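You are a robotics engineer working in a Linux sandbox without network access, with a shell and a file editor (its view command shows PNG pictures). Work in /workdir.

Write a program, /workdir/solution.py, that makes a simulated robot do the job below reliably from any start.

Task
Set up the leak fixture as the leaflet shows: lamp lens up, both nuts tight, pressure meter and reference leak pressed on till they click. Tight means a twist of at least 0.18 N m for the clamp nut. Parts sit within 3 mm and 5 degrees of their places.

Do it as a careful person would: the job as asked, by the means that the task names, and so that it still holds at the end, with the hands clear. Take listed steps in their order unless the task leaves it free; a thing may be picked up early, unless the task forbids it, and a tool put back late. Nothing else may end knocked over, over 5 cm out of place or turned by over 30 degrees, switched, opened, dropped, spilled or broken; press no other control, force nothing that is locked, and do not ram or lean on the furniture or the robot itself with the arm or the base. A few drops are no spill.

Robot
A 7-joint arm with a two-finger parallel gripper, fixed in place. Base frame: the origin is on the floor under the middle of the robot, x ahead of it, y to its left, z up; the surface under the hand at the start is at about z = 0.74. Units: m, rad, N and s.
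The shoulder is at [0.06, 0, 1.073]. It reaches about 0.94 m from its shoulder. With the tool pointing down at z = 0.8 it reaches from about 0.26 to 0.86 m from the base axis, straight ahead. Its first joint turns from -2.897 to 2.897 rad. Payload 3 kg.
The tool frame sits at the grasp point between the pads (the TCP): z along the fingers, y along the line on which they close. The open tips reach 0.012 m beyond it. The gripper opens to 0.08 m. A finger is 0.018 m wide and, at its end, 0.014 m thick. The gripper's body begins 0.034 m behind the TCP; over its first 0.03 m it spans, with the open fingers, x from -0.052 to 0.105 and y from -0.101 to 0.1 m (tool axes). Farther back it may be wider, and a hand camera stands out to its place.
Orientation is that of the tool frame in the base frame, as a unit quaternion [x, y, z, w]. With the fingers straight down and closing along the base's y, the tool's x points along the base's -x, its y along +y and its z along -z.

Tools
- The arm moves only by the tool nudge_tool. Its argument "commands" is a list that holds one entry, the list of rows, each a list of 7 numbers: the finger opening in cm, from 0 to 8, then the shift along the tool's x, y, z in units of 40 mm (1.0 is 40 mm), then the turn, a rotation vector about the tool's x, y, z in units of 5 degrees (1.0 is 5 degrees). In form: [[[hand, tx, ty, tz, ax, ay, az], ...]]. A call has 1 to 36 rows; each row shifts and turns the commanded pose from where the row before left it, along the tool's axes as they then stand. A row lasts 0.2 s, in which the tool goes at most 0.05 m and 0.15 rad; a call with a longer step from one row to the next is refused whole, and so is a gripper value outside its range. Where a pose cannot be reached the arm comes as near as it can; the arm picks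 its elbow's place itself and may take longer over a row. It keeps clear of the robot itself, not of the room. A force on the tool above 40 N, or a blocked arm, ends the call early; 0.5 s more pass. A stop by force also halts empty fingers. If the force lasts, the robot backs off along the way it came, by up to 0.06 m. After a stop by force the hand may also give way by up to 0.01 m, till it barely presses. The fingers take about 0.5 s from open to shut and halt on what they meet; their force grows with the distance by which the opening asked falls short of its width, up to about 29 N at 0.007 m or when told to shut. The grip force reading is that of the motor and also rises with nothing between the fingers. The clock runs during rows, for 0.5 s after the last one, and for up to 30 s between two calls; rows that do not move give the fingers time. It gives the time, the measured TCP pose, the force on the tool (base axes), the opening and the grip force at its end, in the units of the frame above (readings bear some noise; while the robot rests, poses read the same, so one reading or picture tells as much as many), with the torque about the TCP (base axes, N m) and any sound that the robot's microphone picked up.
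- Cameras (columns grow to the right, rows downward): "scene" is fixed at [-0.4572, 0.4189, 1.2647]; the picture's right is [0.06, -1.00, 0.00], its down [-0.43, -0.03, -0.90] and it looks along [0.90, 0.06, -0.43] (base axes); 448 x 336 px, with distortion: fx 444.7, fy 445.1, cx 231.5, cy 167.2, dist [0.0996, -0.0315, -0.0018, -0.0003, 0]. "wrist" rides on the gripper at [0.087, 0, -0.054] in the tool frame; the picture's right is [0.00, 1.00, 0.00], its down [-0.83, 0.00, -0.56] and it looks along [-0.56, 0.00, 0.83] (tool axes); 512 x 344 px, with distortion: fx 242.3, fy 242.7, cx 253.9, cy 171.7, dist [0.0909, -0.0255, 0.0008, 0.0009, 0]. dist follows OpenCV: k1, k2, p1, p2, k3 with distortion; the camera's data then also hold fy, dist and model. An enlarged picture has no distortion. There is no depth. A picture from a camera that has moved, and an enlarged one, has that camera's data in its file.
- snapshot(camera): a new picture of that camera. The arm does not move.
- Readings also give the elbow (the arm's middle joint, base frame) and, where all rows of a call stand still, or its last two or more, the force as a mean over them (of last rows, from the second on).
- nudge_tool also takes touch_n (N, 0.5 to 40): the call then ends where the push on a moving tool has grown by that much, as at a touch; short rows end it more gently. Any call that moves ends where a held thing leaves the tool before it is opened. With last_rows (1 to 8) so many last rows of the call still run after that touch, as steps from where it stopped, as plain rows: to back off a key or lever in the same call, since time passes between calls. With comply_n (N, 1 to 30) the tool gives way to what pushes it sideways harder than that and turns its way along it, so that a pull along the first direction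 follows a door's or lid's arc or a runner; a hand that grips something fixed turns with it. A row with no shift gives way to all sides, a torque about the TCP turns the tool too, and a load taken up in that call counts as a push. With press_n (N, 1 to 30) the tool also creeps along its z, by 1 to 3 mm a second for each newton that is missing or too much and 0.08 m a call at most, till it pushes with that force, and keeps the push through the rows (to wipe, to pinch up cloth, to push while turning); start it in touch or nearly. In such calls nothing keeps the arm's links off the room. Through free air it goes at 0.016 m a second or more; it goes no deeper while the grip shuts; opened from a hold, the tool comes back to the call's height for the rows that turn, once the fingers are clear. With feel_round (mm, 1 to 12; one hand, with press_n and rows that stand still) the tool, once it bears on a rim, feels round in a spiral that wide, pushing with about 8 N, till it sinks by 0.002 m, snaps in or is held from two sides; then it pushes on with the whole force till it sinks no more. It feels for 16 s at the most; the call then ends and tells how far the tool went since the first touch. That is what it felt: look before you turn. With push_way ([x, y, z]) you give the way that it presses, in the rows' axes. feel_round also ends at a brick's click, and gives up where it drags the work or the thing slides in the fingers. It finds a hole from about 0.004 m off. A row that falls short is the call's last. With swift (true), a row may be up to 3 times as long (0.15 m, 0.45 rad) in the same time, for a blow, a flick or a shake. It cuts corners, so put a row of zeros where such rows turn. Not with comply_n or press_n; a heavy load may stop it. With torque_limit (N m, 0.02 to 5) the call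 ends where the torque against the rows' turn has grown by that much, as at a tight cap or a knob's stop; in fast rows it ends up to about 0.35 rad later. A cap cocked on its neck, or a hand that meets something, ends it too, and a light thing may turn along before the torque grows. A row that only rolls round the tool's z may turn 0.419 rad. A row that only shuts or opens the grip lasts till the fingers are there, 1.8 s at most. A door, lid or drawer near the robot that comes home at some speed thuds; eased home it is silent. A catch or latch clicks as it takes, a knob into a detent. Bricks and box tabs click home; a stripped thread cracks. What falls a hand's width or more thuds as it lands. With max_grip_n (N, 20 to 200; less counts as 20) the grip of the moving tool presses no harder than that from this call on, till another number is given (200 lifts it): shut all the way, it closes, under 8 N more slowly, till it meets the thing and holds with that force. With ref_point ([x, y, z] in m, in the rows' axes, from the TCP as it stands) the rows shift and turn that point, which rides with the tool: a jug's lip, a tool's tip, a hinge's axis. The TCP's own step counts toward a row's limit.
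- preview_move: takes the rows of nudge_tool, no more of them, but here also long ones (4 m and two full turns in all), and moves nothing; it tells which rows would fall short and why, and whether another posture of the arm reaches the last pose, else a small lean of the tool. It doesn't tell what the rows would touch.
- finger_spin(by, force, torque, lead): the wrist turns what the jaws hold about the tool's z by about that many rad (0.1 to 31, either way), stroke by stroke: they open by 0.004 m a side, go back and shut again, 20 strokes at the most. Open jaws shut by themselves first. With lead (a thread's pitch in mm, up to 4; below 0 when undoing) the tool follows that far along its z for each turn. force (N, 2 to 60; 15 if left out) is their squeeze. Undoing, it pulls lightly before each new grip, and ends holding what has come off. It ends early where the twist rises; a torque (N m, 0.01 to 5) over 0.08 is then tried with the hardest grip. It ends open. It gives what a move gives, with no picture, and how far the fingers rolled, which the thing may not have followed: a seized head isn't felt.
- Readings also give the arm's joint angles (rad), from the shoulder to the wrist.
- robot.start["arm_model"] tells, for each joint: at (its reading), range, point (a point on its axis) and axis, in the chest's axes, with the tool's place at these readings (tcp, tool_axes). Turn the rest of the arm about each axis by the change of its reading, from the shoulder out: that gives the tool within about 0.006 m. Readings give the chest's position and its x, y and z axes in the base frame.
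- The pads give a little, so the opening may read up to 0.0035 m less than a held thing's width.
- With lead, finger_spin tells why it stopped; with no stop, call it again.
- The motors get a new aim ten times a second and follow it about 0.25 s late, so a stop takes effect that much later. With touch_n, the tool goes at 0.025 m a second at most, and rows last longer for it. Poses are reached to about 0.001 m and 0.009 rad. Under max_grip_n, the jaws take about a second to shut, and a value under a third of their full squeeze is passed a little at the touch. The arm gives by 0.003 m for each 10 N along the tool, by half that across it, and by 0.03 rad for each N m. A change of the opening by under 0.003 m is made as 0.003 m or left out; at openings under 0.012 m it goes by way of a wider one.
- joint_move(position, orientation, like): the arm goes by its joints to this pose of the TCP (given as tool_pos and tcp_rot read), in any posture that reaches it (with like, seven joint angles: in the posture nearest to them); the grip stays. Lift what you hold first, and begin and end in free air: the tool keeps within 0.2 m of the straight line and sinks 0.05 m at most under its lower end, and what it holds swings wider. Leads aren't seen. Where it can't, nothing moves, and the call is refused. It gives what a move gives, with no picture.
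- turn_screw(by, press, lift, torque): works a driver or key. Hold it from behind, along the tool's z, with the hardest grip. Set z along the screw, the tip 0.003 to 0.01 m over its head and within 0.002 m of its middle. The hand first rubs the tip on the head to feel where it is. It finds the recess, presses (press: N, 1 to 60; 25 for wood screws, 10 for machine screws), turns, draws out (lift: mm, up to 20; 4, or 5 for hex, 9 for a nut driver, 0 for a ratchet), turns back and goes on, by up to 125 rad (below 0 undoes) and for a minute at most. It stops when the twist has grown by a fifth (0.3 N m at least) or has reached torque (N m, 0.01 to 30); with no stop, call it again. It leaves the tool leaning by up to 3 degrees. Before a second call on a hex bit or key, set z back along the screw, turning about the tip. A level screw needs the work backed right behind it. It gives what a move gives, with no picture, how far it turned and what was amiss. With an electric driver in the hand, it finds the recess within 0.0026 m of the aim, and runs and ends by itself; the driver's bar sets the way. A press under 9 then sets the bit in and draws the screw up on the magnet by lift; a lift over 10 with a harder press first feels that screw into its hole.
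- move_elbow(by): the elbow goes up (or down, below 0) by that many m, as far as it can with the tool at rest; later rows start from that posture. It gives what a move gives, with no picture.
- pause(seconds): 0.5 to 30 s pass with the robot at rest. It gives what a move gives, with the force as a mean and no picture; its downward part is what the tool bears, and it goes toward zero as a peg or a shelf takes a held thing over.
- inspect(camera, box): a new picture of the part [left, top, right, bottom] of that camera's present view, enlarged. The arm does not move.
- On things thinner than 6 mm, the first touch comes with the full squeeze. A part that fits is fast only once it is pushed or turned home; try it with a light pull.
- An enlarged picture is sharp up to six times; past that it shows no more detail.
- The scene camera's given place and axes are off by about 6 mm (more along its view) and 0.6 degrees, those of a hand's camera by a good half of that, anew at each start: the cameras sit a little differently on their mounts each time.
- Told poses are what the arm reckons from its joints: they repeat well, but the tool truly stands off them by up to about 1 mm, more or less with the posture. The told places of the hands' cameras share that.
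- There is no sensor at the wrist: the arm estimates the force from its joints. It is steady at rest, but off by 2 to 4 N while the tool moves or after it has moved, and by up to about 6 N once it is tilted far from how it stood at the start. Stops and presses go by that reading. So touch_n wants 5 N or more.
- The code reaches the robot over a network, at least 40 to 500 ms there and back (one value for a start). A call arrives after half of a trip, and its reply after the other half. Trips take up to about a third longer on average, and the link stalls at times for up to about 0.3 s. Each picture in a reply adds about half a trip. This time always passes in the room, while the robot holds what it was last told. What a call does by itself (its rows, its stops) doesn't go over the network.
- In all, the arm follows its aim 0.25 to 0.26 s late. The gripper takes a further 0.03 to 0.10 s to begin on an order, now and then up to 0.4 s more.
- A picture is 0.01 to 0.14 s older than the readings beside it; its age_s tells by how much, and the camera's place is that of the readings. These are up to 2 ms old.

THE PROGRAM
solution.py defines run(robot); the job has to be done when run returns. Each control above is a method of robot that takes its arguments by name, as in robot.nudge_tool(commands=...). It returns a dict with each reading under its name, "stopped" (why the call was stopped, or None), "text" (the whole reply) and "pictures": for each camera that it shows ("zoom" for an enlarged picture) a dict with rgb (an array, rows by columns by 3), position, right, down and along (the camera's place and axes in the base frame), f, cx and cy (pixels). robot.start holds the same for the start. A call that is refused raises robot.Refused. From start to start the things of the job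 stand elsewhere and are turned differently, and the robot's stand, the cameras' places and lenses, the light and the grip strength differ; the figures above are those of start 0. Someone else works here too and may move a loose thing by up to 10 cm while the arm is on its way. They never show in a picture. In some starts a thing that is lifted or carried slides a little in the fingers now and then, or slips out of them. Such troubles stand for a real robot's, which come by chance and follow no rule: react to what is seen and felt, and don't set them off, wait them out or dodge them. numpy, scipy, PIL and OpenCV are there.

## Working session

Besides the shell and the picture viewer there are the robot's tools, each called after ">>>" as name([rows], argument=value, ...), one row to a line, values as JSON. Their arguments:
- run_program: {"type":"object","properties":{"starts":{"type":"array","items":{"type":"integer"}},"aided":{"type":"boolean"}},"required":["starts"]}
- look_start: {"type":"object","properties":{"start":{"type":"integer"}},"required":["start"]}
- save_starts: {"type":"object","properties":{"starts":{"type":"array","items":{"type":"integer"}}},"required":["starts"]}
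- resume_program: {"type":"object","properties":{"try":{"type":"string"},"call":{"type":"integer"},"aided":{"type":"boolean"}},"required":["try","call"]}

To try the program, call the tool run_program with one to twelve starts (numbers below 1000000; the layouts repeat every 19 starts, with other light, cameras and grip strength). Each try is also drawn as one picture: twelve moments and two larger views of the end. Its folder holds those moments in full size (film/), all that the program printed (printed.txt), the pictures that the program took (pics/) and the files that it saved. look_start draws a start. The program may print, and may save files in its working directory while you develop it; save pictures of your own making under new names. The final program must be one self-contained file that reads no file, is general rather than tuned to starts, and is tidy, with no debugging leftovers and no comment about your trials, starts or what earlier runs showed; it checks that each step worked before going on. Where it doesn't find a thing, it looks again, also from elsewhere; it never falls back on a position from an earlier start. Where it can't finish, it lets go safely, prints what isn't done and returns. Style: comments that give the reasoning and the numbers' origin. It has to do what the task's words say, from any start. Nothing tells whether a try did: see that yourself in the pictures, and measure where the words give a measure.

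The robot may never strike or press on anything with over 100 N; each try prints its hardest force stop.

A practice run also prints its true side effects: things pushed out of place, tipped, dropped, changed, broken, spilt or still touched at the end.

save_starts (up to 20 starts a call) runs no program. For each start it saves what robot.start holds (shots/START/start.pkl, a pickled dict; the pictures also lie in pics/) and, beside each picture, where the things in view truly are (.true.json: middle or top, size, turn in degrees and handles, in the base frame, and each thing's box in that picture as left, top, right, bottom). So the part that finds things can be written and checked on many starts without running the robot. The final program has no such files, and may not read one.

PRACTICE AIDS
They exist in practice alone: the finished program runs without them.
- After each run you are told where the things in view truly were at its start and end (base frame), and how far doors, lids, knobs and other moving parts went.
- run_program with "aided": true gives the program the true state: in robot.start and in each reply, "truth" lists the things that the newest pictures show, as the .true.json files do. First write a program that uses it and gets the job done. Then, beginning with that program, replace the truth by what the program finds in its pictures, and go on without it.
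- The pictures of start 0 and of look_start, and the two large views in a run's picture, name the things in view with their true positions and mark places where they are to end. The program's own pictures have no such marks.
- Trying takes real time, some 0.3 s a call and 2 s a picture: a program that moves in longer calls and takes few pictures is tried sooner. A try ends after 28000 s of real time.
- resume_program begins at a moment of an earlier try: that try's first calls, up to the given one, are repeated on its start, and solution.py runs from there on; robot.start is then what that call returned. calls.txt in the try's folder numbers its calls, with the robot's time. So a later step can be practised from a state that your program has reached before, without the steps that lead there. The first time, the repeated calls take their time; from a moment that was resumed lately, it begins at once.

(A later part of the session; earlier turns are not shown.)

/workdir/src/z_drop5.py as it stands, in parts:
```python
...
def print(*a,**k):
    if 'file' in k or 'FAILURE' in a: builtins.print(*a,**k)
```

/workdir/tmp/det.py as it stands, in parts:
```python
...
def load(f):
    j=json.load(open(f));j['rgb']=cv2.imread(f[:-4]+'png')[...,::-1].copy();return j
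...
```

View /workdir/runs/093_start231/film.png

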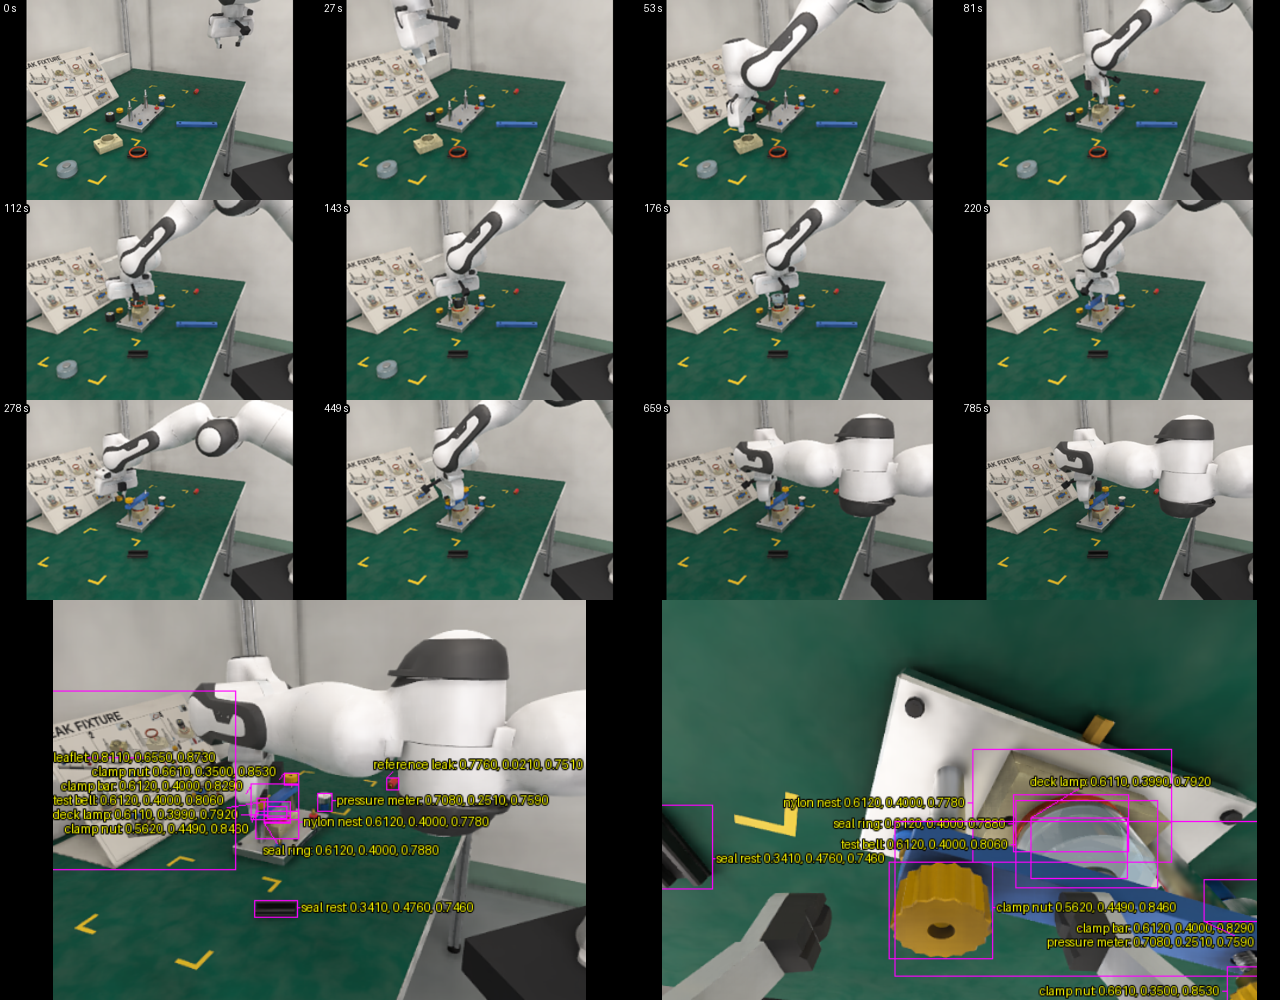

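```bash
cd /workdir && cp solution.py tmp/solution_093.py && sed -n '195,250p' runs/093_start231/calls.txt | tr '\n' ';'; echo; tail -14 runs/093_start231/calls.txt | tr '\n' ';'; echo; cat src/z_wd.py; ls runs/093_start231/pics | tail -12 | tr '\n' ' '; grep -v '^[0-9]* [0-9.]* s [a-z_]*$' runs/093_start234/calls.txt | head
```

```text
195 298.9 s nudge_tool;196 299.2 s inspect;197 301.4 s nudge_tool;198 302.7 s move_elbow;199 305.0 s nudge_tool;200 305.3 s inspect;201 308.2 s nudge_tool;202 308.5 s inspect;203 309.6 s nudge_tool;204 309.9 s inspect;205 371.9 s finger_spin;206 372.2 s inspect;207 380.4 s nudge_tool;208 382.6 s nudge_tool;209 383.0 s inspect;210 384.2 s nudge_tool;211 384.6 s inspect;212 448.7 s finger_spin;213 449.0 s inspect;214 457.3 s nudge_tool;215 458.9 s nudge_tool;216 459.2 s inspect;217 518.9 s finger_spin;218 519.2 s inspect;219 523.6 s nudge_tool;220 523.9 s inspect;221 525.1 s nudge_tool;222 525.4 s inspect;223 526.6 s nudge_tool;224 526.9 s inspect;225 528.0 s nudge_tool;226 564.3 s finger_spin;227 564.6 s inspect;228 569.1 s nudge_tool;229 569.4 s inspect;230 570.7 s nudge_tool;231 571.1 s inspect;232 572.4 s nudge_tool;233 572.7 s inspect;234 574.1 s nudge_tool;235 613.0 s finger_spin;236 613.3 s inspect;237 617.6 s nudge_tool;238 617.9 s inspect;239 619.0 s nudge_tool;240 619.3 s inspect;241 620.5 s nudge_tool;242 620.8 s inspect;243 622.1 s nudge_tool;244 659.3 s finger_spin;245 659.6 s inspect;246 661.5 s nudge_tool;247 663.0 s nudge_tool;248 664.0 s nudge_tool;249 665.5 s nudge_tool;250 666.5 s nudge_tool;
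340 770.0 s nudge_tool;341 771.7 s nudge_tool;342 772.7 s nudge_tool;343 774.2 s nudge_tool;344 775.2 s nudge_tool;345 776.4 s nudge_tool;346 777.4 s nudge_tool;347 778.4 s nudge_tool;348 779.5 s nudge_tool;349 780.7 s nudge_tool;350 781.7 s nudge_tool;351 782.7 s nudge_tool;352 783.7 s nudge_tool;353 784.9 s nudge_tool;


def run(robot):
    hands=restore(robot,'081_start181/cp_12.pkl');arm=hands.arm;arm.is_stuck=False
    arm.read(robot.start);arm.aim=arm.pose;arm.jaws=arm.opening
    for _ in range(3):
        try:
            hands.withdraw();break
        except (Trouble, robot.Refused) as trouble: print(f'withdraw: {trouble}')
    print(arm.joints,arm.pose[:3,3])
270_zoom.json 270_zoom.png 274_zoom.json 274_zoom.png 276_zoom.json 276_zoom.png 278_zoom.json 278_zoom.png 280_zoom.json 280_zoom.png 284_zoom.json 284_zoom.png 
```

```bash
cd /workdir && diff solution.py tmp/solution_093.py && echo same && cat src/e_arm.py
```

```text
same


# ---------------------------------------------------------------------------
# The arm.
# ---------------------------------------------------------------------------

FINGERS_DOWN = np.diag([-1.0, 1.0, -1.0, 1.0])
FINGER_TINT = np.array([0.98, 1.0, 1.0])  # their colour as against the plain grey of the base plate
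THREAD = 1.25         # the pitch of the M8 studs
ALOFT = 1130.0        # a move by the joints may sink by 50: the leaflet's top is at 1010, ...
OVER_FIXTURE = 960.0  # ... the nuts' at 865, and a held part hangs up to 45 under the TCP
GIVE = 0.3            # mm per newton along the tool, half of it across (from the robot's description)


def hand(facing, pitch=0.0):
    """Fingers down, the camera looking toward a bearing; pitch swings the fingers that way and the camera down."""
    return turn(z=facing) @ turn(y=-pitch) @ FINGERS_DOWN


def raised(pose, height):
    return shift(z=height) @ pose


def joined(row):
    """The pose of a position, a lean and a bearing."""
    return shift(*row[:3]) @ turn(*row[3:6]) @ hand(row[6])


def lengths(steps):
    """Of steps in position, lean and bearing. A row may go 50 mm and 8.6 degrees; a degree counts as 4 mm."""
    swing = np.linalg.norm(steps[..., 3:6], axis=-1) + np.abs(steps[..., 6])
    return np.maximum(np.linalg.norm(steps[..., :3], axis=-1), 4 * swing)


class Trouble(Exception):
    """A step went wrong in a way that calls for looking again and starting it over."""


class Failure(Exception):
    """The job can't be finished."""


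class Arm:
    def __init__(self, robot):
        self.robot = robot
        self.clicked = self.is_stuck = False
        self.read(robot.start)
        self.aim = self.pose  # rows add up on the commanded pose, not on the measured one
        self.jaws = 80.0
        model = robot.start['arm_model']
        self.zero_pose, self.zero_joints = self.pose, np.array(model['at'])
        self.limits = np.array(model['range'])
        self.axes = unit(np.array(model['axis']))
        self.pivots = 1000 * (np.array(model['point']) + robot.start['chest position'])
        self.shoulder = self.pivots[0]
        self.lens = robot.start['pictures']['wrist']
        self.scene = robot.start['pictures']['scene']  #D
        self.camera = inv(self.pose) @ camera_pose(self.lens)  # as told, in the tool frame
        self.camera_samples = []
        self.mount = np.eye(4)  # from the told camera to the true one
        self.mount_doubt = 5.0
        self.balance = np.ones(3)  # gains for red, green and blue that undo the camera's colour cast

    def read(self, reply):
        self.pose = shift(*(1000 * np.array(reply['tool_pos'])))
        self.pose[:3, :3] = Rotation.from_quat(reply['tcp_rot']).as_matrix()
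        self.joints = np.array(reply['joint angles'])
        self.opening = 1000 * reply['opening']
        self.force = np.array(reply['force'])
        self.clicked |= any(line.startswith('heard') and ('snap' in line or 'click' in line)
                            for line in reply.get('text', '').splitlines())
        self.reply = reply
        return reply

    # -- kinematics

    def chain(self, joints):
        """The tool's pose, and each joint's pivot and axis, at these joint angles."""
        turns = Rotation.from_rotvec(self.axes * (joints - self.zero_joints)[:, None]).as_matrix()
        pose, pivots, axes = np.eye(4), [], []
        for rotation, pivot, axis in zip(turns, self.pivots, self.axes):
            pivots.append(pose[:3, :3] @ pivot + pose[:3, 3])
            axes.append(pose[:3, :3] @ axis)
            link = np.eye(4)
            link[:3, :3], link[:3, 3] = rotation, pivot - rotation @ pivot
            pose = pose @ link
        return pose @ self.zero_pose, np.array(pivots), np.array(axes)

    def outward(self, point):
        return bearing(point - self.shoulder)

    def radius(self, point):
        return np.linalg.norm((point - self.shoulder)[:2])

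    def split(self, pose):
        """A tool pose as position, lean and bearing, the bearing counted the way that the last joint can turn."""
        across = np.cross(-UP, pose[:3, 2])
        lean = unit(across) * np.degrees(np.arctan2(np.linalg.norm(across), -pose[2, 2]))
        middle = self.outward(pose[:3, 3]) - np.degrees(self.limits[6].mean())
        facing = middle + wrap(bearing(-(turn(*-lean) @ pose)[:3, 0]) - middle)
        return np.r_[pose[:3, 3], lean, facing]

    def posture(self, pose, margin=0.12):
        """Joint angles for a pose with the elbow up, or None if one is within `margin` rad of a limit."""
        out = self.outward(pose[:3, 3])
        joints = np.array([np.radians(out), 0.5, 0.0, 1.7, 0.0, 0.9, np.radians(out - self.split(pose)[6])])
        for _ in range(40):
            tool, pivots, axes = self.chain(joints)
            twist = Rotation.from_matrix(pose[:3, :3] @ tool[:3, :3].T).as_rotvec()
            error = np.r_[pose[:3, 3] - tool[:3, 3], 300 * twist]  # a radian weighs as 300 mm
            if np.linalg.norm(error) < 0.5:
                inside = (joints > self.limits[:, 0] + margin) & (joints < self.limits[:, 1] - margin)
                return joints if inside.all() else None
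            slopes = np.hstack([np.cross(axes, tool[:3, 3] - pivots), 300 * axes]).T
            slopes[:, 2] *= 0.3  # spare the third joint, which swings the elbow sideways
            change = slopes.T @ np.linalg.solve(slopes @ slopes.T + 25 * np.eye(6), error)
            change[2] *= 0.3
            joints = joints + change / max(1.0, np.abs(change).max() / 0.4)
            joints[3] = max(joints[3], 0.6)  # the elbow is straight at 0.47 rad and loses control near there
        return None

    # -- moving

    def between(self, start, goal, spacing):
        """Poses along the straight way between two, as `split` gives them; a degree counts as 4 mm."""
        a, b = self.split(start), self.split(goal)
        return np.linspace(a, b, int(lengths(b - a) / spacing) + 2)

    def nudge(self, poses, **options):
        """One call, a row for each pose. True if the tool got to the last one."""
        rows, last = [], self.aim
        for pose in poses:
            rows.append([self.jaws / 10, *(six_of(inv(last) @ pose) / [40, 40, 40, 5, 5, 5]).tolist()])
            last = pose
        reply = self.read(self.robot.nudge_tool(commands=[rows], **options))
        # The commanded pose is not told, and stops and presses shift it. Where the tool is farther
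        # from its aim than friction and load explain, take the aim to be where the tool is.
        error = six_of(inv(last) @ self.pose)
        off, askew = np.linalg.norm(error[:3]) - GIVE * np.linalg.norm(self.force), np.linalg.norm(error[3:])
        self.aim = self.pose if reply['stopped'] or off > 1.2 or askew > 1.2 else last
        if self.aim is not last: log('stop', error.round(1), self.force)  #D
        if 'left the tool' in (reply['stopped'] or ''):
            self.read(self.robot.pause(seconds=1.0))  # the opening tells nothing till the jaws have come to rest
            raise Trouble('it slipped out of the fingers')
        return not reply['stopped'] and off < 8 and askew < 4

    def follow(self, path, pace, **options):
        """Go along a path of `split` poses, at most `pace` mm a row, easing in and out."""
        along = np.r_[0, np.cumsum(lengths(np.diff(path, axis=0)))]
        count = int(1.3 * along[-1] / pace) + 1
        even = np.arange(1, count + 1) / count
        marks = along[-1] * (even - 0.3 * np.sin(2 * np.pi * even) / (2 * np.pi))
        poses = [joined(row) for row in np.transpose([np.interp(marks, along, column) for column in path.T])]
        return all(self.nudge(poses[k:k + 36], **options) for k in range(0, count, 36))

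    def move(self, goal, pace=32.0, **options):
        return self.follow(self.between(self.aim, goal, 1e4), pace, **options)

    def repose(self, goal):
        """Go to a pose by the joints, into the elbow-up posture that the plans count on."""
        like = self.posture(goal)
        self.read(self.robot.joint_move(position=(goal[:3, 3] / 1000).tolist(),
                                        orientation=Rotation.from_matrix(goal[:3, :3]).as_quat().tolist(),
                                        like=(self.joints if like is None else like).tolist()))
        self.aim = self.pose

    def unwind(self):
        """Restore the posture. At full stretch the elbow may pass through straight, and rows can't bring it back from
        there. Rows also let it wander sideways, as the third joint shows, till the shoulder meets its limits: raise it
        again. Where that isn't enough, or rows get stuck with the wrist turned over, go by the joints from high up."""
        if self.joints[3] < 0.52:
            self.repose(shift(*50 * (UP - heading(self.outward(self.pose[:3, 3])))) @ self.pose)
            dbg('unbent', self.joints)  #D
        if abs(self.joints[2]) > 0.5 and self.move(raised(self.aim, 50), 16.0):  # the tool wanders by some 15 mm
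            if self.read(self.robot.move_elbow(by=0.3))['stopped']:
                self.aim = self.pose
            dbg('elbow', self.joints)  #D
        if abs(self.joints[2]) > 0.9 or self.is_stuck:
            self.is_stuck, out = False, self.outward(self.pose[:3, 3])
            self.move(raised(self.aim, ALOFT - self.aim[2, 3]))
            if self.pose[2, 3] > OVER_FIXTURE:  # toward the base, away from the leaflet
                self.repose(shift(*self.shoulder[:2], ALOFT) @ shift(*450 * heading(out)) @ hand(out))
            dbg('reposed', self.joints)  #D

    def line_up(self, goal, tolerance, tries):
        """Friction leaves the tool up to 1 mm off its aim, differently after each move. Aim past the
        goal by the error, till that is within the tolerances along the base's axes."""
        for _ in range(tries):
            self.look(self.pose[None, :3, 3])
            error = (goal - self.pose)[:3, 3]
            log('line_up', error.round(2))  #D
            if np.linalg.norm(error / tolerance) < 1:
                return
            self.move(shift(*error) @ self.aim)

    def press(self, newtons, distance):
        """Creep down about this far till the tool pushes with a force, giving way sideways to what guides it."""
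        for rows in (int(distance / 3) + 6, 8, 8):  # it goes some 3 mm a row
            self.nudge([self.aim] * rows, press_n=newtons, push_way=(-UP @ self.aim[:3, :3]).tolist(), comply_n=5)
            if not self.reply['stopped']:  # the aim has crept on, and stays ahead by what the arm gives
                along = self.pose[:3, 2] * (self.pose[:3, 2] @ self.force)
                self.aim = shift(*-GIVE * (self.force + along) / 2) @ self.pose
            if self.force[2] > 0.7 * newtons:
                return

    def spin(self, torque):
        """Screw on with the fingers. Gives how far they rolled in rad, and whether the torque was reached."""
        reply = self.read(self.robot.finger_spin(by=31, force=15, torque=torque, lead=THREAD))
        self.aim, self.jaws = self.pose, self.opening
        return reply['fingers rolled'], 'rose to the torque' in (reply['stopped'] or '')

    def unload(self):
        """Take the aim back to where the tool stands, so that it doesn't spring forward when the jaws open."""
        self.move(self.pose, 8.0)

    def set_jaws(self, opening, **options):
        self.jaws = float(np.clip(opening, 0, 80))
        self.nudge([self.aim], **options)

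    # -- looking

    def look(self, points=None):
        """A picture enlarged round these points, or the whole view. It also tells the tool's pose
        to 0.1 mm, which is finer than the readings do."""
        size = np.array(self.lens['rgb'].shape[1::-1], float)
        middle, half = size / 2, size / 2
        if points is not None:
            local = apply(inv(self.pose @ self.camera @ self.mount), points)
            flat = local[:, :2] / np.maximum(local[:, 2:], 20.0)
            flat *= 1 + self.lens['dist'][0] * np.minimum(np.sum(flat ** 2, 1, keepdims=True), 1.0)
            pixels = np.clip(flat * self.lens['f'] + [self.lens['cx'], self.lens['cy']], 0, size)
            half = size / 2 * np.clip(np.max(np.ptp(pixels, axis=0) / size), 0.2, 1.0)
            middle = np.clip((pixels.min(0) + pixels.max(0)) / 2, half, size - half)
        box = np.clip(np.round([middle - half, middle + half]), 0, size).astype(int).ravel().tolist()
        data = self.robot.inspect(camera='wrist', box=box)['pictures']['zoom']
        if len(self.camera_samples) < 8:  # the readings' noise averages out of the camera's told place
            self.camera_samples.append(six_of(inv(self.pose) @ camera_pose(data)))
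            self.camera = step(np.mean(self.camera_samples, 0))
        self.pose = camera_pose(data) @ inv(self.camera)
        picture = Picture(data, self.pose, self.opening, self.balance)
        picture.correct(self.mount, self.mount_doubt)
        return picture

    def calibrate(self):
        """Find how the camera sits on the hand from where it shows the fingers, and its colour cast from their
        grey: a slight cast is enough to turn the pale nest orange or green. True if they were clear to see."""
        pictures = []
        for _ in range(2):
            pictures.append(self.look(apply(self.pose, box_corners([[-9, -60, -24], [9, 60, 14]]))))
            pictures[-1].clear[:] = 1
        outline = finger_outline(self.opening)
        # The mount is said to be off by 3 to 4 mm and a third of a degree.
        x, score = solve(lambda eye: outline, pictures, lambda x: [inv(self.camera @ step(x))] * 2,
                         [4, 4, 4, 0.5, 0.5, 0.5], [9, 7, 5, 3, 2, 1, 0.6, 0.4, 0.4])
        if score > 0.75:
            self.mount, self.mount_doubt, picture = step(x), 1.2, pictures[-1]
            picture.camera = picture.told @ self.mount
            grey = picture.sample(picture.rgb, apply(self.pose, finger_faces(self.opening)))[0].mean(0) / FINGER_TINT
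            self.balance = grey.max() / grey
        return score > 0.75
```

```bash
cd /workdir && grep -n "def tighten" -A75 src/h_job.py; ls; ls runs 2>/dev/null | tail -20
```

```text
313:    def tighten(self, place):
314-        """Run a nut down with the fingers and tighten it. True if it then bears on the bar."""
315-        arm, bench = self.arm, self.bench
316-        nut = next(thing for thing in bench.things if thing.place is place)
317-        stud = np.r_[place.seat[:2, 3], BAR_SEAT + 15.2]  # the nut's foot when it bears on the bar
318-
319-        def grip():  # the pads on the teeth, the tips 6.5 mm over the nut's foot
320-            return shift(*apply(bench.fixture, stud)[:2], nut.pose[2, 3] + 19.5) @ hand(arm.outward(nut.middle()))
321-
322-        arm.jaws = 42.0
323-        bench.travel(raised(grip(), 32))
324-        bench.gauge_fixture()
325-        for _ in range(6):  # the thread takes six turns, a call about three
326-            arm.move(grip(), 5.0 if arm.pose[2, 3] > grip()[2, 3] + 10 else 16.0)
327-            arm.line_up(grip(), [0.7, 0.7, 1.5], 3)
328-            rolled, tight = arm.spin(TIGHT)
329-            nut.pose = raised(nut.pose, -rolled / (2 * np.pi) * THREAD)
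330-            pose, score = bench.refit(nut, arm.look(surround(nut.solids(), 8)), [nut.pose])
331-            nut.pose = pose if score > SURE else nut.pose
332-            height = nut.pose[2, 3] - apply(bench.fixture, stud)[2]
333-            dbg('spun', rolled, tight, round(height, 1), round(score, 2), tail())  #D
334-            if tight:
335-                break
336-        arm.move(raised(arm.aim, 40), 12.0)
337-        return tight and height < 1.5
__pycache__
build.sh
lib.py
m1.py
m2.py
m3.py
m4.py
m5.py
m6.py
off.py
pics
runs
shots
show.py
solution.py
src
src_old1
src_old10
src_old11
src_old2
src_old3
src_old4
src_old5
src_old6
src_old7
src_old8
src_old9
start0
t1.py
t2.py
t3.py
t4.py
tmp
091_start1065
091_start1077
091_start1081
091_start1083
091_start1084
091_start222
092_start1052
092_start1071
093_start225
093_start226
093_start227
093_start228
093_start229
093_start230
093_start231
093_start232
093_start233
093_start234
093_start235
093_start236
```

```bash
cd /workdir && ls runs/093_start231 && sed -n 195,290p runs/093_start231/calls.txt | cut -c1-260; cat runs/093_start231/printed.txt | tail; cat src/z_*.py | head -150; ls src
```

```text
calls.txt
film
film.png
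pics
printed.txt
solution.py
195 298.9 s nudge_tool
196 299.2 s inspect
197 301.4 s nudge_tool
198 302.7 s move_elbow
199 305.0 s nudge_tool
200 305.3 s inspect
201 308.2 s nudge_tool
202 308.5 s inspect
203 309.6 s nudge_tool
204 309.9 s inspect
205 371.9 s finger_spin
206 372.2 s inspect
207 380.4 s nudge_tool
208 382.6 s nudge_tool
209 383.0 s inspect
210 384.2 s nudge_tool
211 384.6 s inspect
212 448.7 s finger_spin
213 449.0 s inspect
214 457.3 s nudge_tool
215 458.9 s nudge_tool
216 459.2 s inspect
217 518.9 s finger_spin
218 519.2 s inspect
219 523.6 s nudge_tool
220 523.9 s inspect
221 525.1 s nudge_tool
222 525.4 s inspect
223 526.6 s nudge_tool
224 526.9 s inspect
225 528.0 s nudge_tool
226 564.3 s finger_spin
227 564.6 s inspect
228 569.1 s nudge_tool
229 569.4 s inspect
230 570.7 s nudge_tool
231 571.1 s inspect
232 572.4 s nudge_tool
233 572.7 s inspect
234 574.1 s nudge_tool
235 613.0 s finger_spin
236 613.3 s inspect
237 617.6 s nudge_tool
238 617.9 s inspect
239 619.0 s nudge_tool
240 619.3 s inspect
241 620.5 s nudge_tool
242 620.8 s inspect
243 622.1 s nudge_tool
244 659.3 s finger_spin
245 659.6 s inspect
246 661.5 s nudge_tool
247 663.0 s nudge_tool
248 664.0 s nudge_tool
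249 665.5 s nudge_tool
250 666.5 s nudge_tool
251 667.6 s nudge_tool
252 668.6 s nudge_tool
253 670.1 s nudge_tool
254 671.1 s nudge_tool
255 672.1 s nudge_tool
256 673.1 s nudge_tool
257 674.7 s nudge_tool
258 675.7 s nudge_tool
259 676.7 s nudge_tool
260 677.7 s nudge_tool
261 679.2 s nudge_tool
262 680.2 s nudge_tool
263 681.3 s nudge_tool
264 682.3 s nudge_tool
265 683.8 s nudge_tool
266 684.8 s nudge_tool
267 685.8 s nudge_tool
268 686.8 s nudge_tool
269 688.3 s nudge_tool
270 689.3 s nudge_tool
271 690.3 s nudge_tool
272 691.3 s nudge_tool
273 692.9 s nudge_tool
274 693.9 s nudge_tool
275 695.0 s nudge_tool
276 696.0 s nudge_tool
277 697.5 s nudge_tool
278 698.5 s nudge_tool
279 699.5 s nudge_tool
280 700.5 s nudge_tool
281 702.1 s nudge_tool
282 703.1 s nudge_tool
283 704.1 s nudge_tool
284 705.1 s nudge_tool
285 706.7 s nudge_tool
286 707.7 s nudge_tool
287 708.7 s nudge_tool
288 709.7 s nudge_tool
289 711.3 s nudge_tool
290 712.3 s nudge_tool
tighten the nut on the blue side: the arm was stopped on its way
tighten the nut on the blue side: the arm was stopped on its way
tighten the nut on the blue side: the arm was stopped on its way
tighten the nut on the blue side: the arm was stopped on its way
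tighten the nut on the blue side: the arm was stopped on its way
tighten the nut on the blue side: the arm was stopped on its way
Stopped: 25 tries came to nothing. Not done: tighten the nut on the blue side; tighten the nut on the red side; retighten the nut on the blue side; fit the pressure meter; fit the reference leak.
withdraw: the arm was stopped on its way
withdraw: the arm was stopped on its way
withdraw: the arm was stopped on its way

import pickle
TABLE=740.0
def run(robot):
    arm=Arm(robot);log={}
    size=robot.start['pictures']['scene']['rgb'].shape
    scene=Picture(robot.inspect(camera='scene',box=[0,0,size[1],size[0]])['pictures']['zoom'])
    mat=colours(scene)['mat']
    bs=np.arange(-120,121,5)
    w=np.array([share(scene,mat,[arm.shoulder*[1,1,0]+r*heading(b)+UP*TABLE for r in range(450,850,20)]) for b in bs])
    mid=(bs*w).sum()/w.sum();print('mid',mid)
    def station(b):
        att=hand(b,-12);eye=arm.shoulder*[1,1,0]+530*heading(b)+UP*(TABLE+430)
        return shift(*(eye-(att@arm.camera)[:3,3]))@att
    print(arm.move(station(mid)),arm.joints)
    p=arm.look();log['first']=p
    F=spot_fixture(p,TABLE);print('fixture',six_of(F).round(1),arm.outward(F[:3,3]),arm.radius(F[:3,3]))
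    plate=apply(F,box_corners([[-120,-88,20],[120,54,20]]));c=apply(F,[0,-17,20]);out=arm.outward(c)
    P=[]
    V=[(0,25,290,.35),(0,12,290,.35),(0,0,290,.35),(0,-10,290,.35),(0,-22,290,.35),(0,0,290,.35),(0,25,290,.35),(0,0,400,.35),(0,0,240,.35),(0,0,290,.6),
       (-35,0,290,.35),(-70,0,290,.35),(-70,15,290,.35),(-70,-15,290,.35),(-35,0,240,.35),(0,0,290,.35),(40,0,290,.35),(80,0,290,.35),(80,15,290,.35),(80,-15,290,.35),(40,0,240,.35),(0,0,290,.35)]
    for az,pitch,d,row in V:
        goal=arm.viewpoint(c,hand(out+az,pitch),d,row);ok=arm.move(goal);p=arm.look(plate);p.joints=arm.joints;p.v=(az,pitch,d,row);P.append(p)
        print(ok,arm.joints,six_of(inv(arm.aim)@arm.pose).round(2))
    pk=lambda p:dict(p.__dict__,rgb=p.rgb.astype(np.uint8))
    pickle.dump(dict(F=F,cal=[pk(p) for p in P],start={k:v for k,v in robot.start.items()}),open('log.pkl','wb'))

import pickle
TABLE=740.0
def run(robot):
    arm=Arm(robot);log={}
    size=robot.start['pictures']['scene']['rgb'].shape
    scene=Picture(robot.inspect(camera='scene',box=[0,0,size[1],size[0]])['pictures']['zoom'])
    mat=colours(scene)['mat']
    bs=np.arange(-120,121,5)
    w=np.array([share(scene,mat,[arm.shoulder*[1,1,0]+r*heading(b)+UP*TABLE for r in range(450,850,20)]) for b in bs])
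    mid=(bs*w).sum()/w.sum();print('mid',mid)
    def station(b):
        att=hand(b,-12);eye=arm.shoulder*[1,1,0]+530*heading(b)+UP*(TABLE+430)
        return shift(*(eye-(att@arm.camera)[:3,3]))@att
    print(arm.move(station(mid)),arm.joints)
    p=arm.look();log['first']=p
    F=spot_fixture(p,TABLE);print('fixture',six_of(F).round(1),arm.outward(F[:3,3]),arm.radius(F[:3,3]))
    plate=apply(F,box_corners([[-120,-88,20],[120,54,20]]));c=apply(F,[0,-17,20]);out=arm.outward(c)
    P=[]
    Q=[]
    arm.move(raised(shift(*(-250*heading(out)))@shift(*c)@hand(out),120))
    for o in (80,50,20,5):
        arm.set_jaws(o);robot.pause(seconds=.5)
        for b in ([[-9,-o/2-30,-36],[9,o/2+30,14]],[[-9,-o/2-30,-36],[9,-o/2,14]],[[-9,o/2,-36],[9,o/2+30,14]]):
            p=arm.look(apply(arm.pose,box_corners(b)));p.joints=arm.joints;Q.append(p)
        print(arm.reply['text'])
    arm.set_jaws(80)
    V=[(0,25,290,.35),(0,0,290,.35),(0,-15,290,.35),(0,0,400,.35),(0,0,240,.35),(0,0,290,.6),
       (-70,0,290,.35),(-70,15,290,.35),(-70,-15,290,.35),(80,0,290,.35),(80,15,290,.35),(80,-15,290,.35)]
    for az,pitch,d,row in V:
        goal=arm.viewpoint(c,hand(out+az,pitch),d,row);ok=arm.move(goal);p=arm.look(plate);p.joints=arm.joints;p.v=(az,pitch,d,row);P.append(p)
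    pk=lambda p:dict(p.__dict__,rgb=p.rgb.astype(np.uint8))
    pickle.dump(dict(F=F,fingers=[pk(p) for p in Q],cal=[pk(p) for p in P],start={k:v for k,v in robot.start.items()}),open('log.pkl','wb'))


SPIN=False
def run(robot):
    try: _run(Counter(robot))
    finally: dump()


def run(robot):
    r=Counter(robot);hands=Hands(Bench(Arm(r)));bench,arm,P=hands.bench,hands.arm,hands.planner
    seed=int(abs(robot.start['pictures']['wrist']['f'])*1000);rng=np.random.default_rng(seed)
    forced=1
    names={NUT:'clamp nut',METER:'pressure meter',LAMP:'deck lamp',BELL:'test bell',BAR:'clamp bar',LEAK:'reference leak',NEST:'nylon nest'}
    last={}
    f0=r._r.inspect
    class Spy:
        def __getattr__(s,n): return getattr(robot,n)
        def inspect(s,**k):
            a=robot.inspect(**k);last['truth']=a.get('truth');return a
    r._r=Spy()
    def keep(name,p,t): FITS.append(dict(p=dict(p.__dict__,rgb=p.rgb.astype(np.uint8)),outline=None,name=name,pose=None,score=0,clock=arm.reply['clock'],truth=t,table=bench.table))
    try:
        bench.explore()
        for thing in [t for k in (METER,NUT,LAMP,BELL) for t in bench.things if t.kind is k]:
            kind=thing.kind;place=[p for p in PLACES if p.kind is kind][0]
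            try:
                grip=P.grip(thing)[0]
                if forced and kind is not BAR:
                    grip=cheapest([(P.twist(g.tool),g) for g in grips_of(thing,bench.table,False) if g.family[0]==25],lambda g:P.trouble(g.tool,thing,g.opening))[0] or grip
                if grip is None: continue
                hands.take(thing,grip)
                pose=P.spare_spot(thing,hands.hold,UPRIGHT,place)
                tool=raised(pose,FLOOR+rng.uniform(0,25))@inv(hands.hold);way=heading(rng.uniform(0,360))
                if forced and kind is not BAR:
                    tool=shift(*pose[:2,3],bench.table+90)@hand(arm.outward(pose[:3,3]),rng.choice([-60,-80,-90,-95]))
                    bench.travel(tool,placed(kind.solids,hands.hold),thing);arm.set_jaws(80)
                else:
                    bench.travel(shift(*-70*way)@tool,placed(kind.solids,hands.hold),thing)
                    d=(way@arm.aim[:3,:3])*24/40
                    arm.read(r.nudge_tool(commands=[[[0 if k<2 else 8,*d.tolist(),0,0,0] for k in range(5)]]));arm.aim=arm.pose
            except (Trouble,Failure) as e:
                print(kind.name,e)
                if hands.thing is None: arm.move(raised(arm.pose,50));continue
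                pose=arm.pose@hands.hold
            hands.thing=hands.hold=None;arm.jaws=80.
            arm.move(raised(arm.pose,30));thing.pose=shift(*pose[:2,3],bench.table);thing.rest=UPRIGHT
            p=pose[:3,3]
            bench.travel(bench.station(arm.outward(p),np.clip(arm.radius(p)-130,380,620),340))
            wide=arm.look();T=[t for t in last['truth'] if t['name']==names[kind]]
            if not T: print('lost',kind.name);continue
            t=min(T,key=lambda t:np.linalg.norm(1000*np.array(t['centre'])-p));c=np.r_[1000*np.array(t['centre'][:2]),bench.table]
            print(kind.name,'went',np.linalg.norm((c-p)[:2]).round(),t['centre'][2])
            thing.pose=shift(*c);keep('wide '+kind.name,wide,t)
            size=max(s.half.max() for s in kind.solids)+28
            keep('far '+kind.name,arm.look(c+box_corners([[-size,-size,0],[size,size,35]])),t)
            for aside,pitch,h in ((rng.uniform(-60,0),0,85),(rng.uniform(50,110),25,80)):
                tool=shift(*c+h*UP)@hand(arm.outward(c)+aside,pitch)
                if arm.posture(tool) is not None and bench.room(tool,80,80,thing)>10:
                    bench.travel(tool);keep('near '+kind.name,arm.look(c+box_corners([[-size+14,-size+14,0],[size-14,size-14,40]])),t)
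    finally: dump()


def run(robot):
    global righted
    r=Counter(robot);hands=Hands(Bench(Arm(r)));bench,arm,P=hands.bench,hands.arm,hands.planner
    seed=int(abs(robot.start['pictures']['wrist']['f'])*1000);rng=np.random.default_rng(seed)
    true_righted=righted;flip=shift(z=20)@turn(x=180)
    def wronged(kind,hold):
        held,rests=surround(placed(kind.solids,hold),0),[]
        for tool,depth in LEANS:
            points=apply(tool,held)
            if points[:,2].min()<depth or abs(tool[0,2])<.01: rests.append(shift(*-points[:,:2].mean(0),-points[:,2].min())@tool@hold)
        return max(rests,key=tilt_of)
    try:
        bench.explore()
        for kind in (METER,NUT):
            place=[p for p in PLACES if p.kind is kind][0]
            for again in range(rng.integers(1,3)):
                try:
                    thing=max(bench.loose(kind),key=lambda t:tilt_of(t.pose))
                    grip=cheapest([(P.twist(g.tool)+180-tilt_of(wronged(kind,g.hold)),g) for g in grips_of(thing,bench.table,False)],lambda g:P.trouble(g.tool,thing,g.opening))[0]
                    if grip is None: continue
                    hands.take(thing,grip)
                    righted=wronged;hands.rest=turn(y=90);P.grip=lambda *a:(None,0)
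                    hands.lay_aside(place)
                except (Trouble,Failure) as e:
                    dbg('setup',kind.name,e);hands.recover(place)
                righted=true_righted;P.__dict__.pop('grip',None)
            def action():
                T=[t for t in bench.loose(kind) if t.has_tumbled()]
                dbg('STATE',kind.name,[round(tilt_of(t.pose)) for t in bench.loose(kind)])
a_geom.py
b_shapes.py
b_solids.py
c_fit.py
d_find.py
e_arm.py
f_bench.py
g_plan.py
h_job.py
h_run.py
y_debug.py
z_cal.py
z_cal2.py
z_dev.py
z_drop.py
z_drop2.py
z_drop3.py
z_drop4.py
z_drop5.py
z_full.py
z_res.py
z_ring.py
z_survey.py
z_t.py
z_wd.py
```

```bash
cd /workdir && cat src/h_run.py; grep -n "unwind\|is_stuck" src/*.py; grep -n "def travel" -A70 src/f_bench.py
```

```text
# ---------------------------------------------------------------------------
# The job.
# ---------------------------------------------------------------------------

TRIES = 25  # for a step; drawing a part near, each go at righting it and each slip take one


def steps_of(hands):
    """The leaflet's steps in their order: a name, the place it concerns, and a function that tells if it worked."""
    steps = [('find the base plate and the parts', None, hands.bench.explore)]
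    for place in PLACES:
        steps.append((f'fit the {place.name}', place, partial(hands.install, place)))
        if place is NUT_PLACES[-1]:  # the second nut settles the bar, so the first is gone over again
            steps += [(f'{verb} the {nut.name}', nut, partial(hands.tighten, nut))
                      for verb, nut in zip(('tighten', 'tighten', 'retighten'), NUT_PLACES * 2)]
    return steps


def persist(hands, name, place, action):
    """Do a step, starting it over whenever something goes wrong."""
    troubled = False
    for _ in range(TRIES):
        try:
            if troubled:
                hands.recover(place)
            troubled = False
            if action():
                return
        except (Trouble, hands.arm.robot.Refused) as trouble:
            print(f'{name}: {trouble}')
            dbg('TROUBLE', trouble)  #D
            troubled = True
    raise Failure(f'{TRIES} tries came to nothing')


def run(robot):
    hands = Hands(Bench(Arm(robot)))
    steps = steps_of(hands)
    try:
        while steps:
            persist(hands, *steps[0])
            steps.pop(0)
        print('The fixture is set up.')
    except Exception as failure:  # whatever has ended the job, the hand still has to let go and get clear
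        print(f'Stopped: {failure}. Not done: {"; ".join(name for name, _, _ in steps)}.')
    for _ in range(3):
        try:
            hands.withdraw()
            return
        except (Trouble, robot.Refused) as trouble:
            print(f'withdraw: {trouble}')
src/e_arm.py:46:        self.clicked = self.is_stuck = False
src/e_arm.py:167:    def unwind(self):
src/e_arm.py:178:        if abs(self.joints[2]) > 0.9 or self.is_stuck:
src/e_arm.py:179:            self.is_stuck, out = False, self.outward(self.pose[:3, 3])
src/f_bench.py:87:        arm.unwind()
src/f_bench.py:104:        arm.is_stuck = not arm.follow(np.vstack([path[:1], across, path[-1:]]), pace)
src/f_bench.py:105:        if arm.is_stuck:
src/z_wd.py:4:    hands=restore(robot,'081_start181/cp_12.pkl');arm=hands.arm;arm.is_stuck=False
84:    def travel(self, goal, load=(), but=None, pace=32.0):
85-        """Go up, across as low as is safe, and down. `load` is the held solids in the tool frame."""
86-        arm = self.arm
87-        arm.unwind()
88-        path = arm.between(arm.aim, goal, 15.0)
89-        others = self.solids(but)
90-        load = [*load, *fingers(min(arm.opening, arm.jaws or 80), max(arm.opening, arm.jaws))]
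91-        lifts = []
92-        for row in path:
93-            moving = self.hand_solids(joined(row)) + placed(load, joined(row))
94-            lift = max(0.0, self.table + FLOOR - lowest(moving))
95-            while lift < 300 and clearance(placed(moving, shift(z=lift)), others, MARGIN) < MARGIN:
96-                lift += 10.0
97-            lifts.append(lift)
98-        # Hold each height for a step on either side, and ramp between heights at 45 degrees.
99-        steps = np.abs(np.subtract.outer(range(len(path)), range(len(path))))
100-        across = path.copy()
101-        across[:, 2] = np.max(path[:, 2] + lifts - 15.0 * (steps - 1).clip(0), axis=1)
102-        across[:, 2] = np.maximum(across[:, 2], path[:, 2])
103-        log('travel', np.round(across[::4, 2] - self.table).astype(int)) if across[:, 2].min() < 1000 else 0  #D
104-        arm.is_stuck = not arm.follow(np.vstack([path[:1], across, path[-1:]]), pace)
105-        if arm.is_stuck:
106-            raise Trouble('the arm was stopped on its way')
107-
108-    # -- finding things
109-
110-    def station(self, outward, radius, height=430.0):
111-        """A pose from which the camera looks down on the mat, the fingers out of the way on the far side."""
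112-        attitude = hand(outward, -12)
113-        eye = self.arm.shoulder * [1, 1, 0] + radius * heading(outward) + (self.table + height) * UP
114-        return shift(*(eye - (attitude @ self.arm.camera)[:3, 3])) @ attitude
115-
116-    def find_fixture(self):
117-        """Go over the middle of the mat as the scene camera shows it, and look round from there."""
118-        arm = self.arm
119-        rows, columns = arm.robot.start['pictures']['scene']['rgb'].shape[:2]
120-        scene = Picture(arm.robot.inspect(camera='scene', box=[0, 0, columns, rows])['pictures']['zoom'])
121-        mat, ways = colours(scene)['mat'], np.arange(-120, 121, 5)
122-        foot = arm.shoulder * [1, 1, 0] + self.table * UP
123-        weights = [share(scene, mat, foot + np.outer(range(450, 850, 20), heading(way))) + 1e-6 for way in ways]
124-        middle = np.average(ways, weights=weights)
125-        calibrated = False
126-        for aside, radius in ((0, 420), (0, 530), (25, 530), (-25, 530), (50, 500), (-50, 500)):
127-            arm.jaws = 80.0 if calibrated else 50.0
128-            self.travel(self.station(middle + aside, radius))
129-            calibrated = calibrated or arm.calibrate()
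130-            pose = spot_fixture(arm.look(), self.table) if calibrated else None
131-            if pose is not None:
132-                self.fixture = pose
133-                if self.gauge_fixture([5, 5, 5, 0, 0, 1.5]):
134-                    self.table = (self.table + TABLE) / 2  # from this far off, a height is no surer than that
135-                    return
136-                self.fixture = None
137-        raise Failure('the base plate was not found')
138-
139-    def gauge_fixture(self, slack=(2, 2, 1.5, 0.3, 0.3, 0.4)):
140-        """Measure the fixture again from here. The arm's reckoning is off by up to half a degree,
141-        differently in each posture, so only a measure from close by is good for fitting a part."""
142-        picture = self.arm.look(surround(placed(FIXTURE[:1], self.fixture), 10))
143-        picture = picture.without([solid.grown(1.5) for thing in self.things for solid in thing.solids()])
144-        pose, score = fit(fixture_outline, [picture], self.fixture, slack, 3.0, self.fixture)
145-        dbg('fixture', six_of(inv(self.fixture) @ pose).round(2), round(score, 2))  #D
146-        if score < SURE:
147-            return False
148-        for thing in self.things:
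149-            if thing.place:
150-                thing.pose = pose @ inv(self.fixture) @ thing.pose
151-        self.fixture, self.table = pose, pose[2, 3]
152-        return True
153-
154-    def seat(self, place):
```

```bash
cd /workdir && mkdir -p src_old12 && cp src/* src_old12/ && cat > solution.py <<'EOF'
import numpy as np
def show(tag,r):
    print(tag, r.get('stopped'), 'tcp',r['tool_pos'],'q',r['tcp_rot'],'F',r['force'],'J',r['joint angles'],'elbow',r['elbow'],'open',r['opening'])
def run(robot):
    print(list(robot.start.keys()))
    r=robot.pause(seconds=0.5); show('start',r)
    o=r['opening']*100
    r=robot.nudge_tool(commands=[[[o,0,0,-.25,0,0,0]]*4]); show('lift',r); print(r['text'])
    try:
        r=robot.move_elbow(by=0.03); show('elbow+.03',r); print(r['text'])
        r=robot.nudge_tool(commands=[[[o,0,0,-.25,0,0,0]]*4]); show('lift',r); print(r['text'])
        r=robot.move_elbow(by=0.1); show('elbow+.1',r); print(r['text'])
        r=robot.nudge_tool(commands=[[[o,0,0,-.25,0,0,0]]*4]); show('lift',r); print(r['text'])
        r=robot.move_elbow(by=0.3); show('elbow+.3',r); print(r['text'])
        r=robot.move_elbow(by=0.3); show('elbow+.3',r); print(r['text'])
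    except robot.Refused as e:
        print('refused',e)
EOF
python3 -c "
import pickle
d=pickle.load(open('shots/1052/start.pkl','rb'));print(d['arm_model']['range'])"; sed -n 150,200p runs/093_start231/calls.txt
```

```text
[[-2.86234, 2.86234], [-1.72788, 1.72788], [-2.86234, 2.86234], [0.10472, 3.03687], [-2.86234, 2.86234], [-0.57596, 3.12414], [-3.64774, 2.07694]]
150 229.9 s nudge_tool
151 232.5 s nudge_tool
152 232.8 s inspect
153 234.0 s nudge_tool
154 235.2 s nudge_tool
155 236.6 s nudge_tool
156 236.9 s inspect
157 242.6 s nudge_tool
158 242.9 s inspect
159 243.5 s inspect
160 245.1 s nudge_tool
161 245.4 s inspect
162 246.6 s nudge_tool
163 246.9 s inspect
164 249.6 s nudge_tool
165 249.9 s inspect
166 251.2 s nudge_tool
167 252.4 s nudge_tool
168 254.2 s nudge_tool
169 254.5 s inspect
170 262.7 s nudge_tool
171 263.0 s inspect
172 263.5 s inspect
173 264.5 s inspect
174 265.5 s inspect
175 267.1 s nudge_tool
176 269.8 s nudge_tool
177 270.0 s inspect
178 272.1 s nudge_tool
179 273.5 s nudge_tool
180 273.8 s inspect
181 275.9 s nudge_tool
182 277.7 s move_elbow
183 286.0 s nudge_tool
184 287.0 s nudge_tool
185 287.3 s inspect
186 287.9 s inspect
187 289.4 s nudge_tool
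188 289.7 s inspect
189 290.9 s nudge_tool
190 291.2 s inspect
191 294.0 s nudge_tool
192 294.3 s inspect
193 295.5 s nudge_tool
194 297.1 s nudge_tool
195 298.9 s nudge_tool
196 299.2 s inspect
197 301.4 s nudge_tool
198 302.7 s move_elbow
199 305.0 s nudge_tool
200 305.3 s inspect
```

>>> resume_program(try="093_start231", call=245)

```text
start 231: the program ran to its end; ended at 669 s after 8 calls; force stops 0; side effects: wj star2 is still touched; picture: runs/094_start231/film.png
truly, at the start (base frame, m): nylon nest middle [0.435, 0.562, 0.758], turned 105.0 degrees; seal ring middle [0.341, 0.476, 0.755], turned 159.0 degrees; deck lamp middle [0.638, 0.524, 0.757], turned 95.0 degrees; test bell middle [0.342, 0.7, 0.755], turned -1.0 degrees; clamp bar middle [0.448, 0.191, 0.747], turned -113.0 degrees; pressure meter middle [0.708, 0.251, 0.759], turned -64.0 degrees; reference leak middle [0.776, 0.021, 0.751], turned 136.0 degrees; clamp nut middle [0.695, 0.471, 0.75], turned -168.0 degrees; clamp nut middle [0.779, 0.228, 0.75], turned 172.0 degrees
truly, at the end (base frame, m): nylon nest middle [0.612, 0.4, 0.778], turned 135.0 degrees; seal ring middle [0.612, 0.4, 0.788], turned 82.0 degrees; deck lamp middle [0.611, 0.399, 0.792], turned 83.0 degrees; test bell middle [0.612, 0.4, 0.806], turned -62.0 degrees; clamp bar middle [0.612, 0.4, 0.829], turned 135.0 degrees; pressure meter middle [0.708, 0.251, 0.759], turned -64.0 degrees; reference leak middle [0.776, 0.021, 0.751], turned 136.0 degrees; clamp nut middle [0.661, 0.35, 0.853], turned 23.0 degrees; clamp nut middle [0.562, 0.449, 0.846], turned 170.0 degrees; seal rest middle [0.341, 0.476, 0.746], turned 69.0 degrees; leaflet middle [0.811, 0.655, 0.873], turned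 -45.0 degrees
3, -0.3, -2.3] J [1.702, 1.463, -1.464, 1.625, 1.475, 1.459, 2.093] elbow [0.1, 0.3228, 1.0979] open 0.0308
clock: 666.0
tool_pos: [0.5617, 0.4469, 0.8569]
tcp_rot: [0.843, 0.538, 0.001, -0.003]
force: [-1.3, -0.3, -2.3]
torque: [-0.1, -0.31, -0.19]
opening: 0.0308
grip_force: 1.1
joint angles: [1.702, 1.463, -1.464, 1.625, 1.475, 1.459, 2.093]
elbow: [0.1, 0.3228, 1.0979]
out of reach, approached as far as the arm can: row 1
chest position: [-0.0, -0.0, 1.0731]
chest axes: [[1.0, 0.0, 0.0], [0.0, 1.0, 0.0], [0.0, 0.0, 1.0]]
lift None tcp [0.5617, 0.4469, 0.8569] q [0.843, 0.538, 0.001, -0.003] F [-1.1, -0.3, -2.3] J [1.702, 1.463, -1.464, 1.627, 1.475, 1.459, 2.093] elbow [0.1, 0.3228, 1.0979] open 0.0308
clock: 667.0
tool_pos: [0.5617, 0.4469, 0.8569]
tcp_rot: [0.843, 0.538, 0.001, -0.003]
force: [-1.1, -0.3, -2.3]
torque: [-0.11, -0.29, -0.19]
opening: 0.0308
grip_force: 1.0
joint angles: [1.702, 1.463, -1.464, 1.627, 1.475, 1.459, 2.093]
elbow: [0.1, 0.3228, 1.0979]
out of reach, approached as far as the arm can: row 1 (row 1: joint 7 at its end (1 is at the shoulder); short by 0.01 m and 0.0 rad)
joints allow a turn about the tool's z of: [0.0, -5.76]
chest position: [-0.0, -0.0, 1.0731]
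chest axes: [[1.0, 0.0, 0.0], [0.0, 1.0, 0.0], [0.0, 0.0, 1.0]]
elbow+.3 None tcp [0.5617, 0.4469, 0.8569] q [0.843, 0.538, 0.001, -0.003] F [-1.0, 0.1, -2.4] J [1.702, 1.463, -1.464, 1.625, 1.475, 1.459, 2.093] elbow [0.1, 0.3228, 1.0979] open 0.0308
clock: 668.1
tool_pos: [0.5617, 0.4469, 0.8569]
tcp_rot: [0.843, 0.538, 0.001, -0.003]
force: [-1.0, 0.1, -2.4]
torque: [-0.13, -0.26, -0.17]
opening: 0.0308
grip_force: 0.9
joint angles: [1.702, 1.463, -1.464, 1.625, 1.475, 1.459, 2.093]
elbow: [0.1, 0.3228, 1.0979]
out of reach, approached as far as the arm can: row 1
chest position: [-0.0, -0.0, 1.0731]
chest axes: [[1.0, 0.0, 0.0], [0.0, 1.0, 0.0], [0.0, 0.0, 1.0]]
elbow+.3 None tcp [0.5617, 0.4469, 0.8569] q [0.843, 0.538, 0.001, -0.003] F [-1.1, -0.4, -2.4] J [1.702, 1.463, -1.464, 1.625, 1.475, 1.459, 2.093] elbow [0.1, 0.3228, 1.0979] open 0.0308
clock: 669.2
tool_pos: [0.5617, 0.4469, 0.8569]
tcp_rot: [0.843, 0.538, 0.001, -0.003]
force: [-1.1, -0.4, -2.4]
torque: [-0.08, -0.27, -0.18]
opening: 0.0308
grip_force: 1.8
joint angles: [1.702, 1.463, -1.464, 1.625, 1.475, 1.459, 2.093]
elbow: [0.1, 0.3228, 1.0979]
out of reach, approached as far as the arm can: row 1
chest position: [-0.0, -0.0, 1.0731]
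chest axes: [[1.0, 0.0, 0.0], [0.0, 1.0, 0.0], [0.0, 0.0, 1.0]]
```

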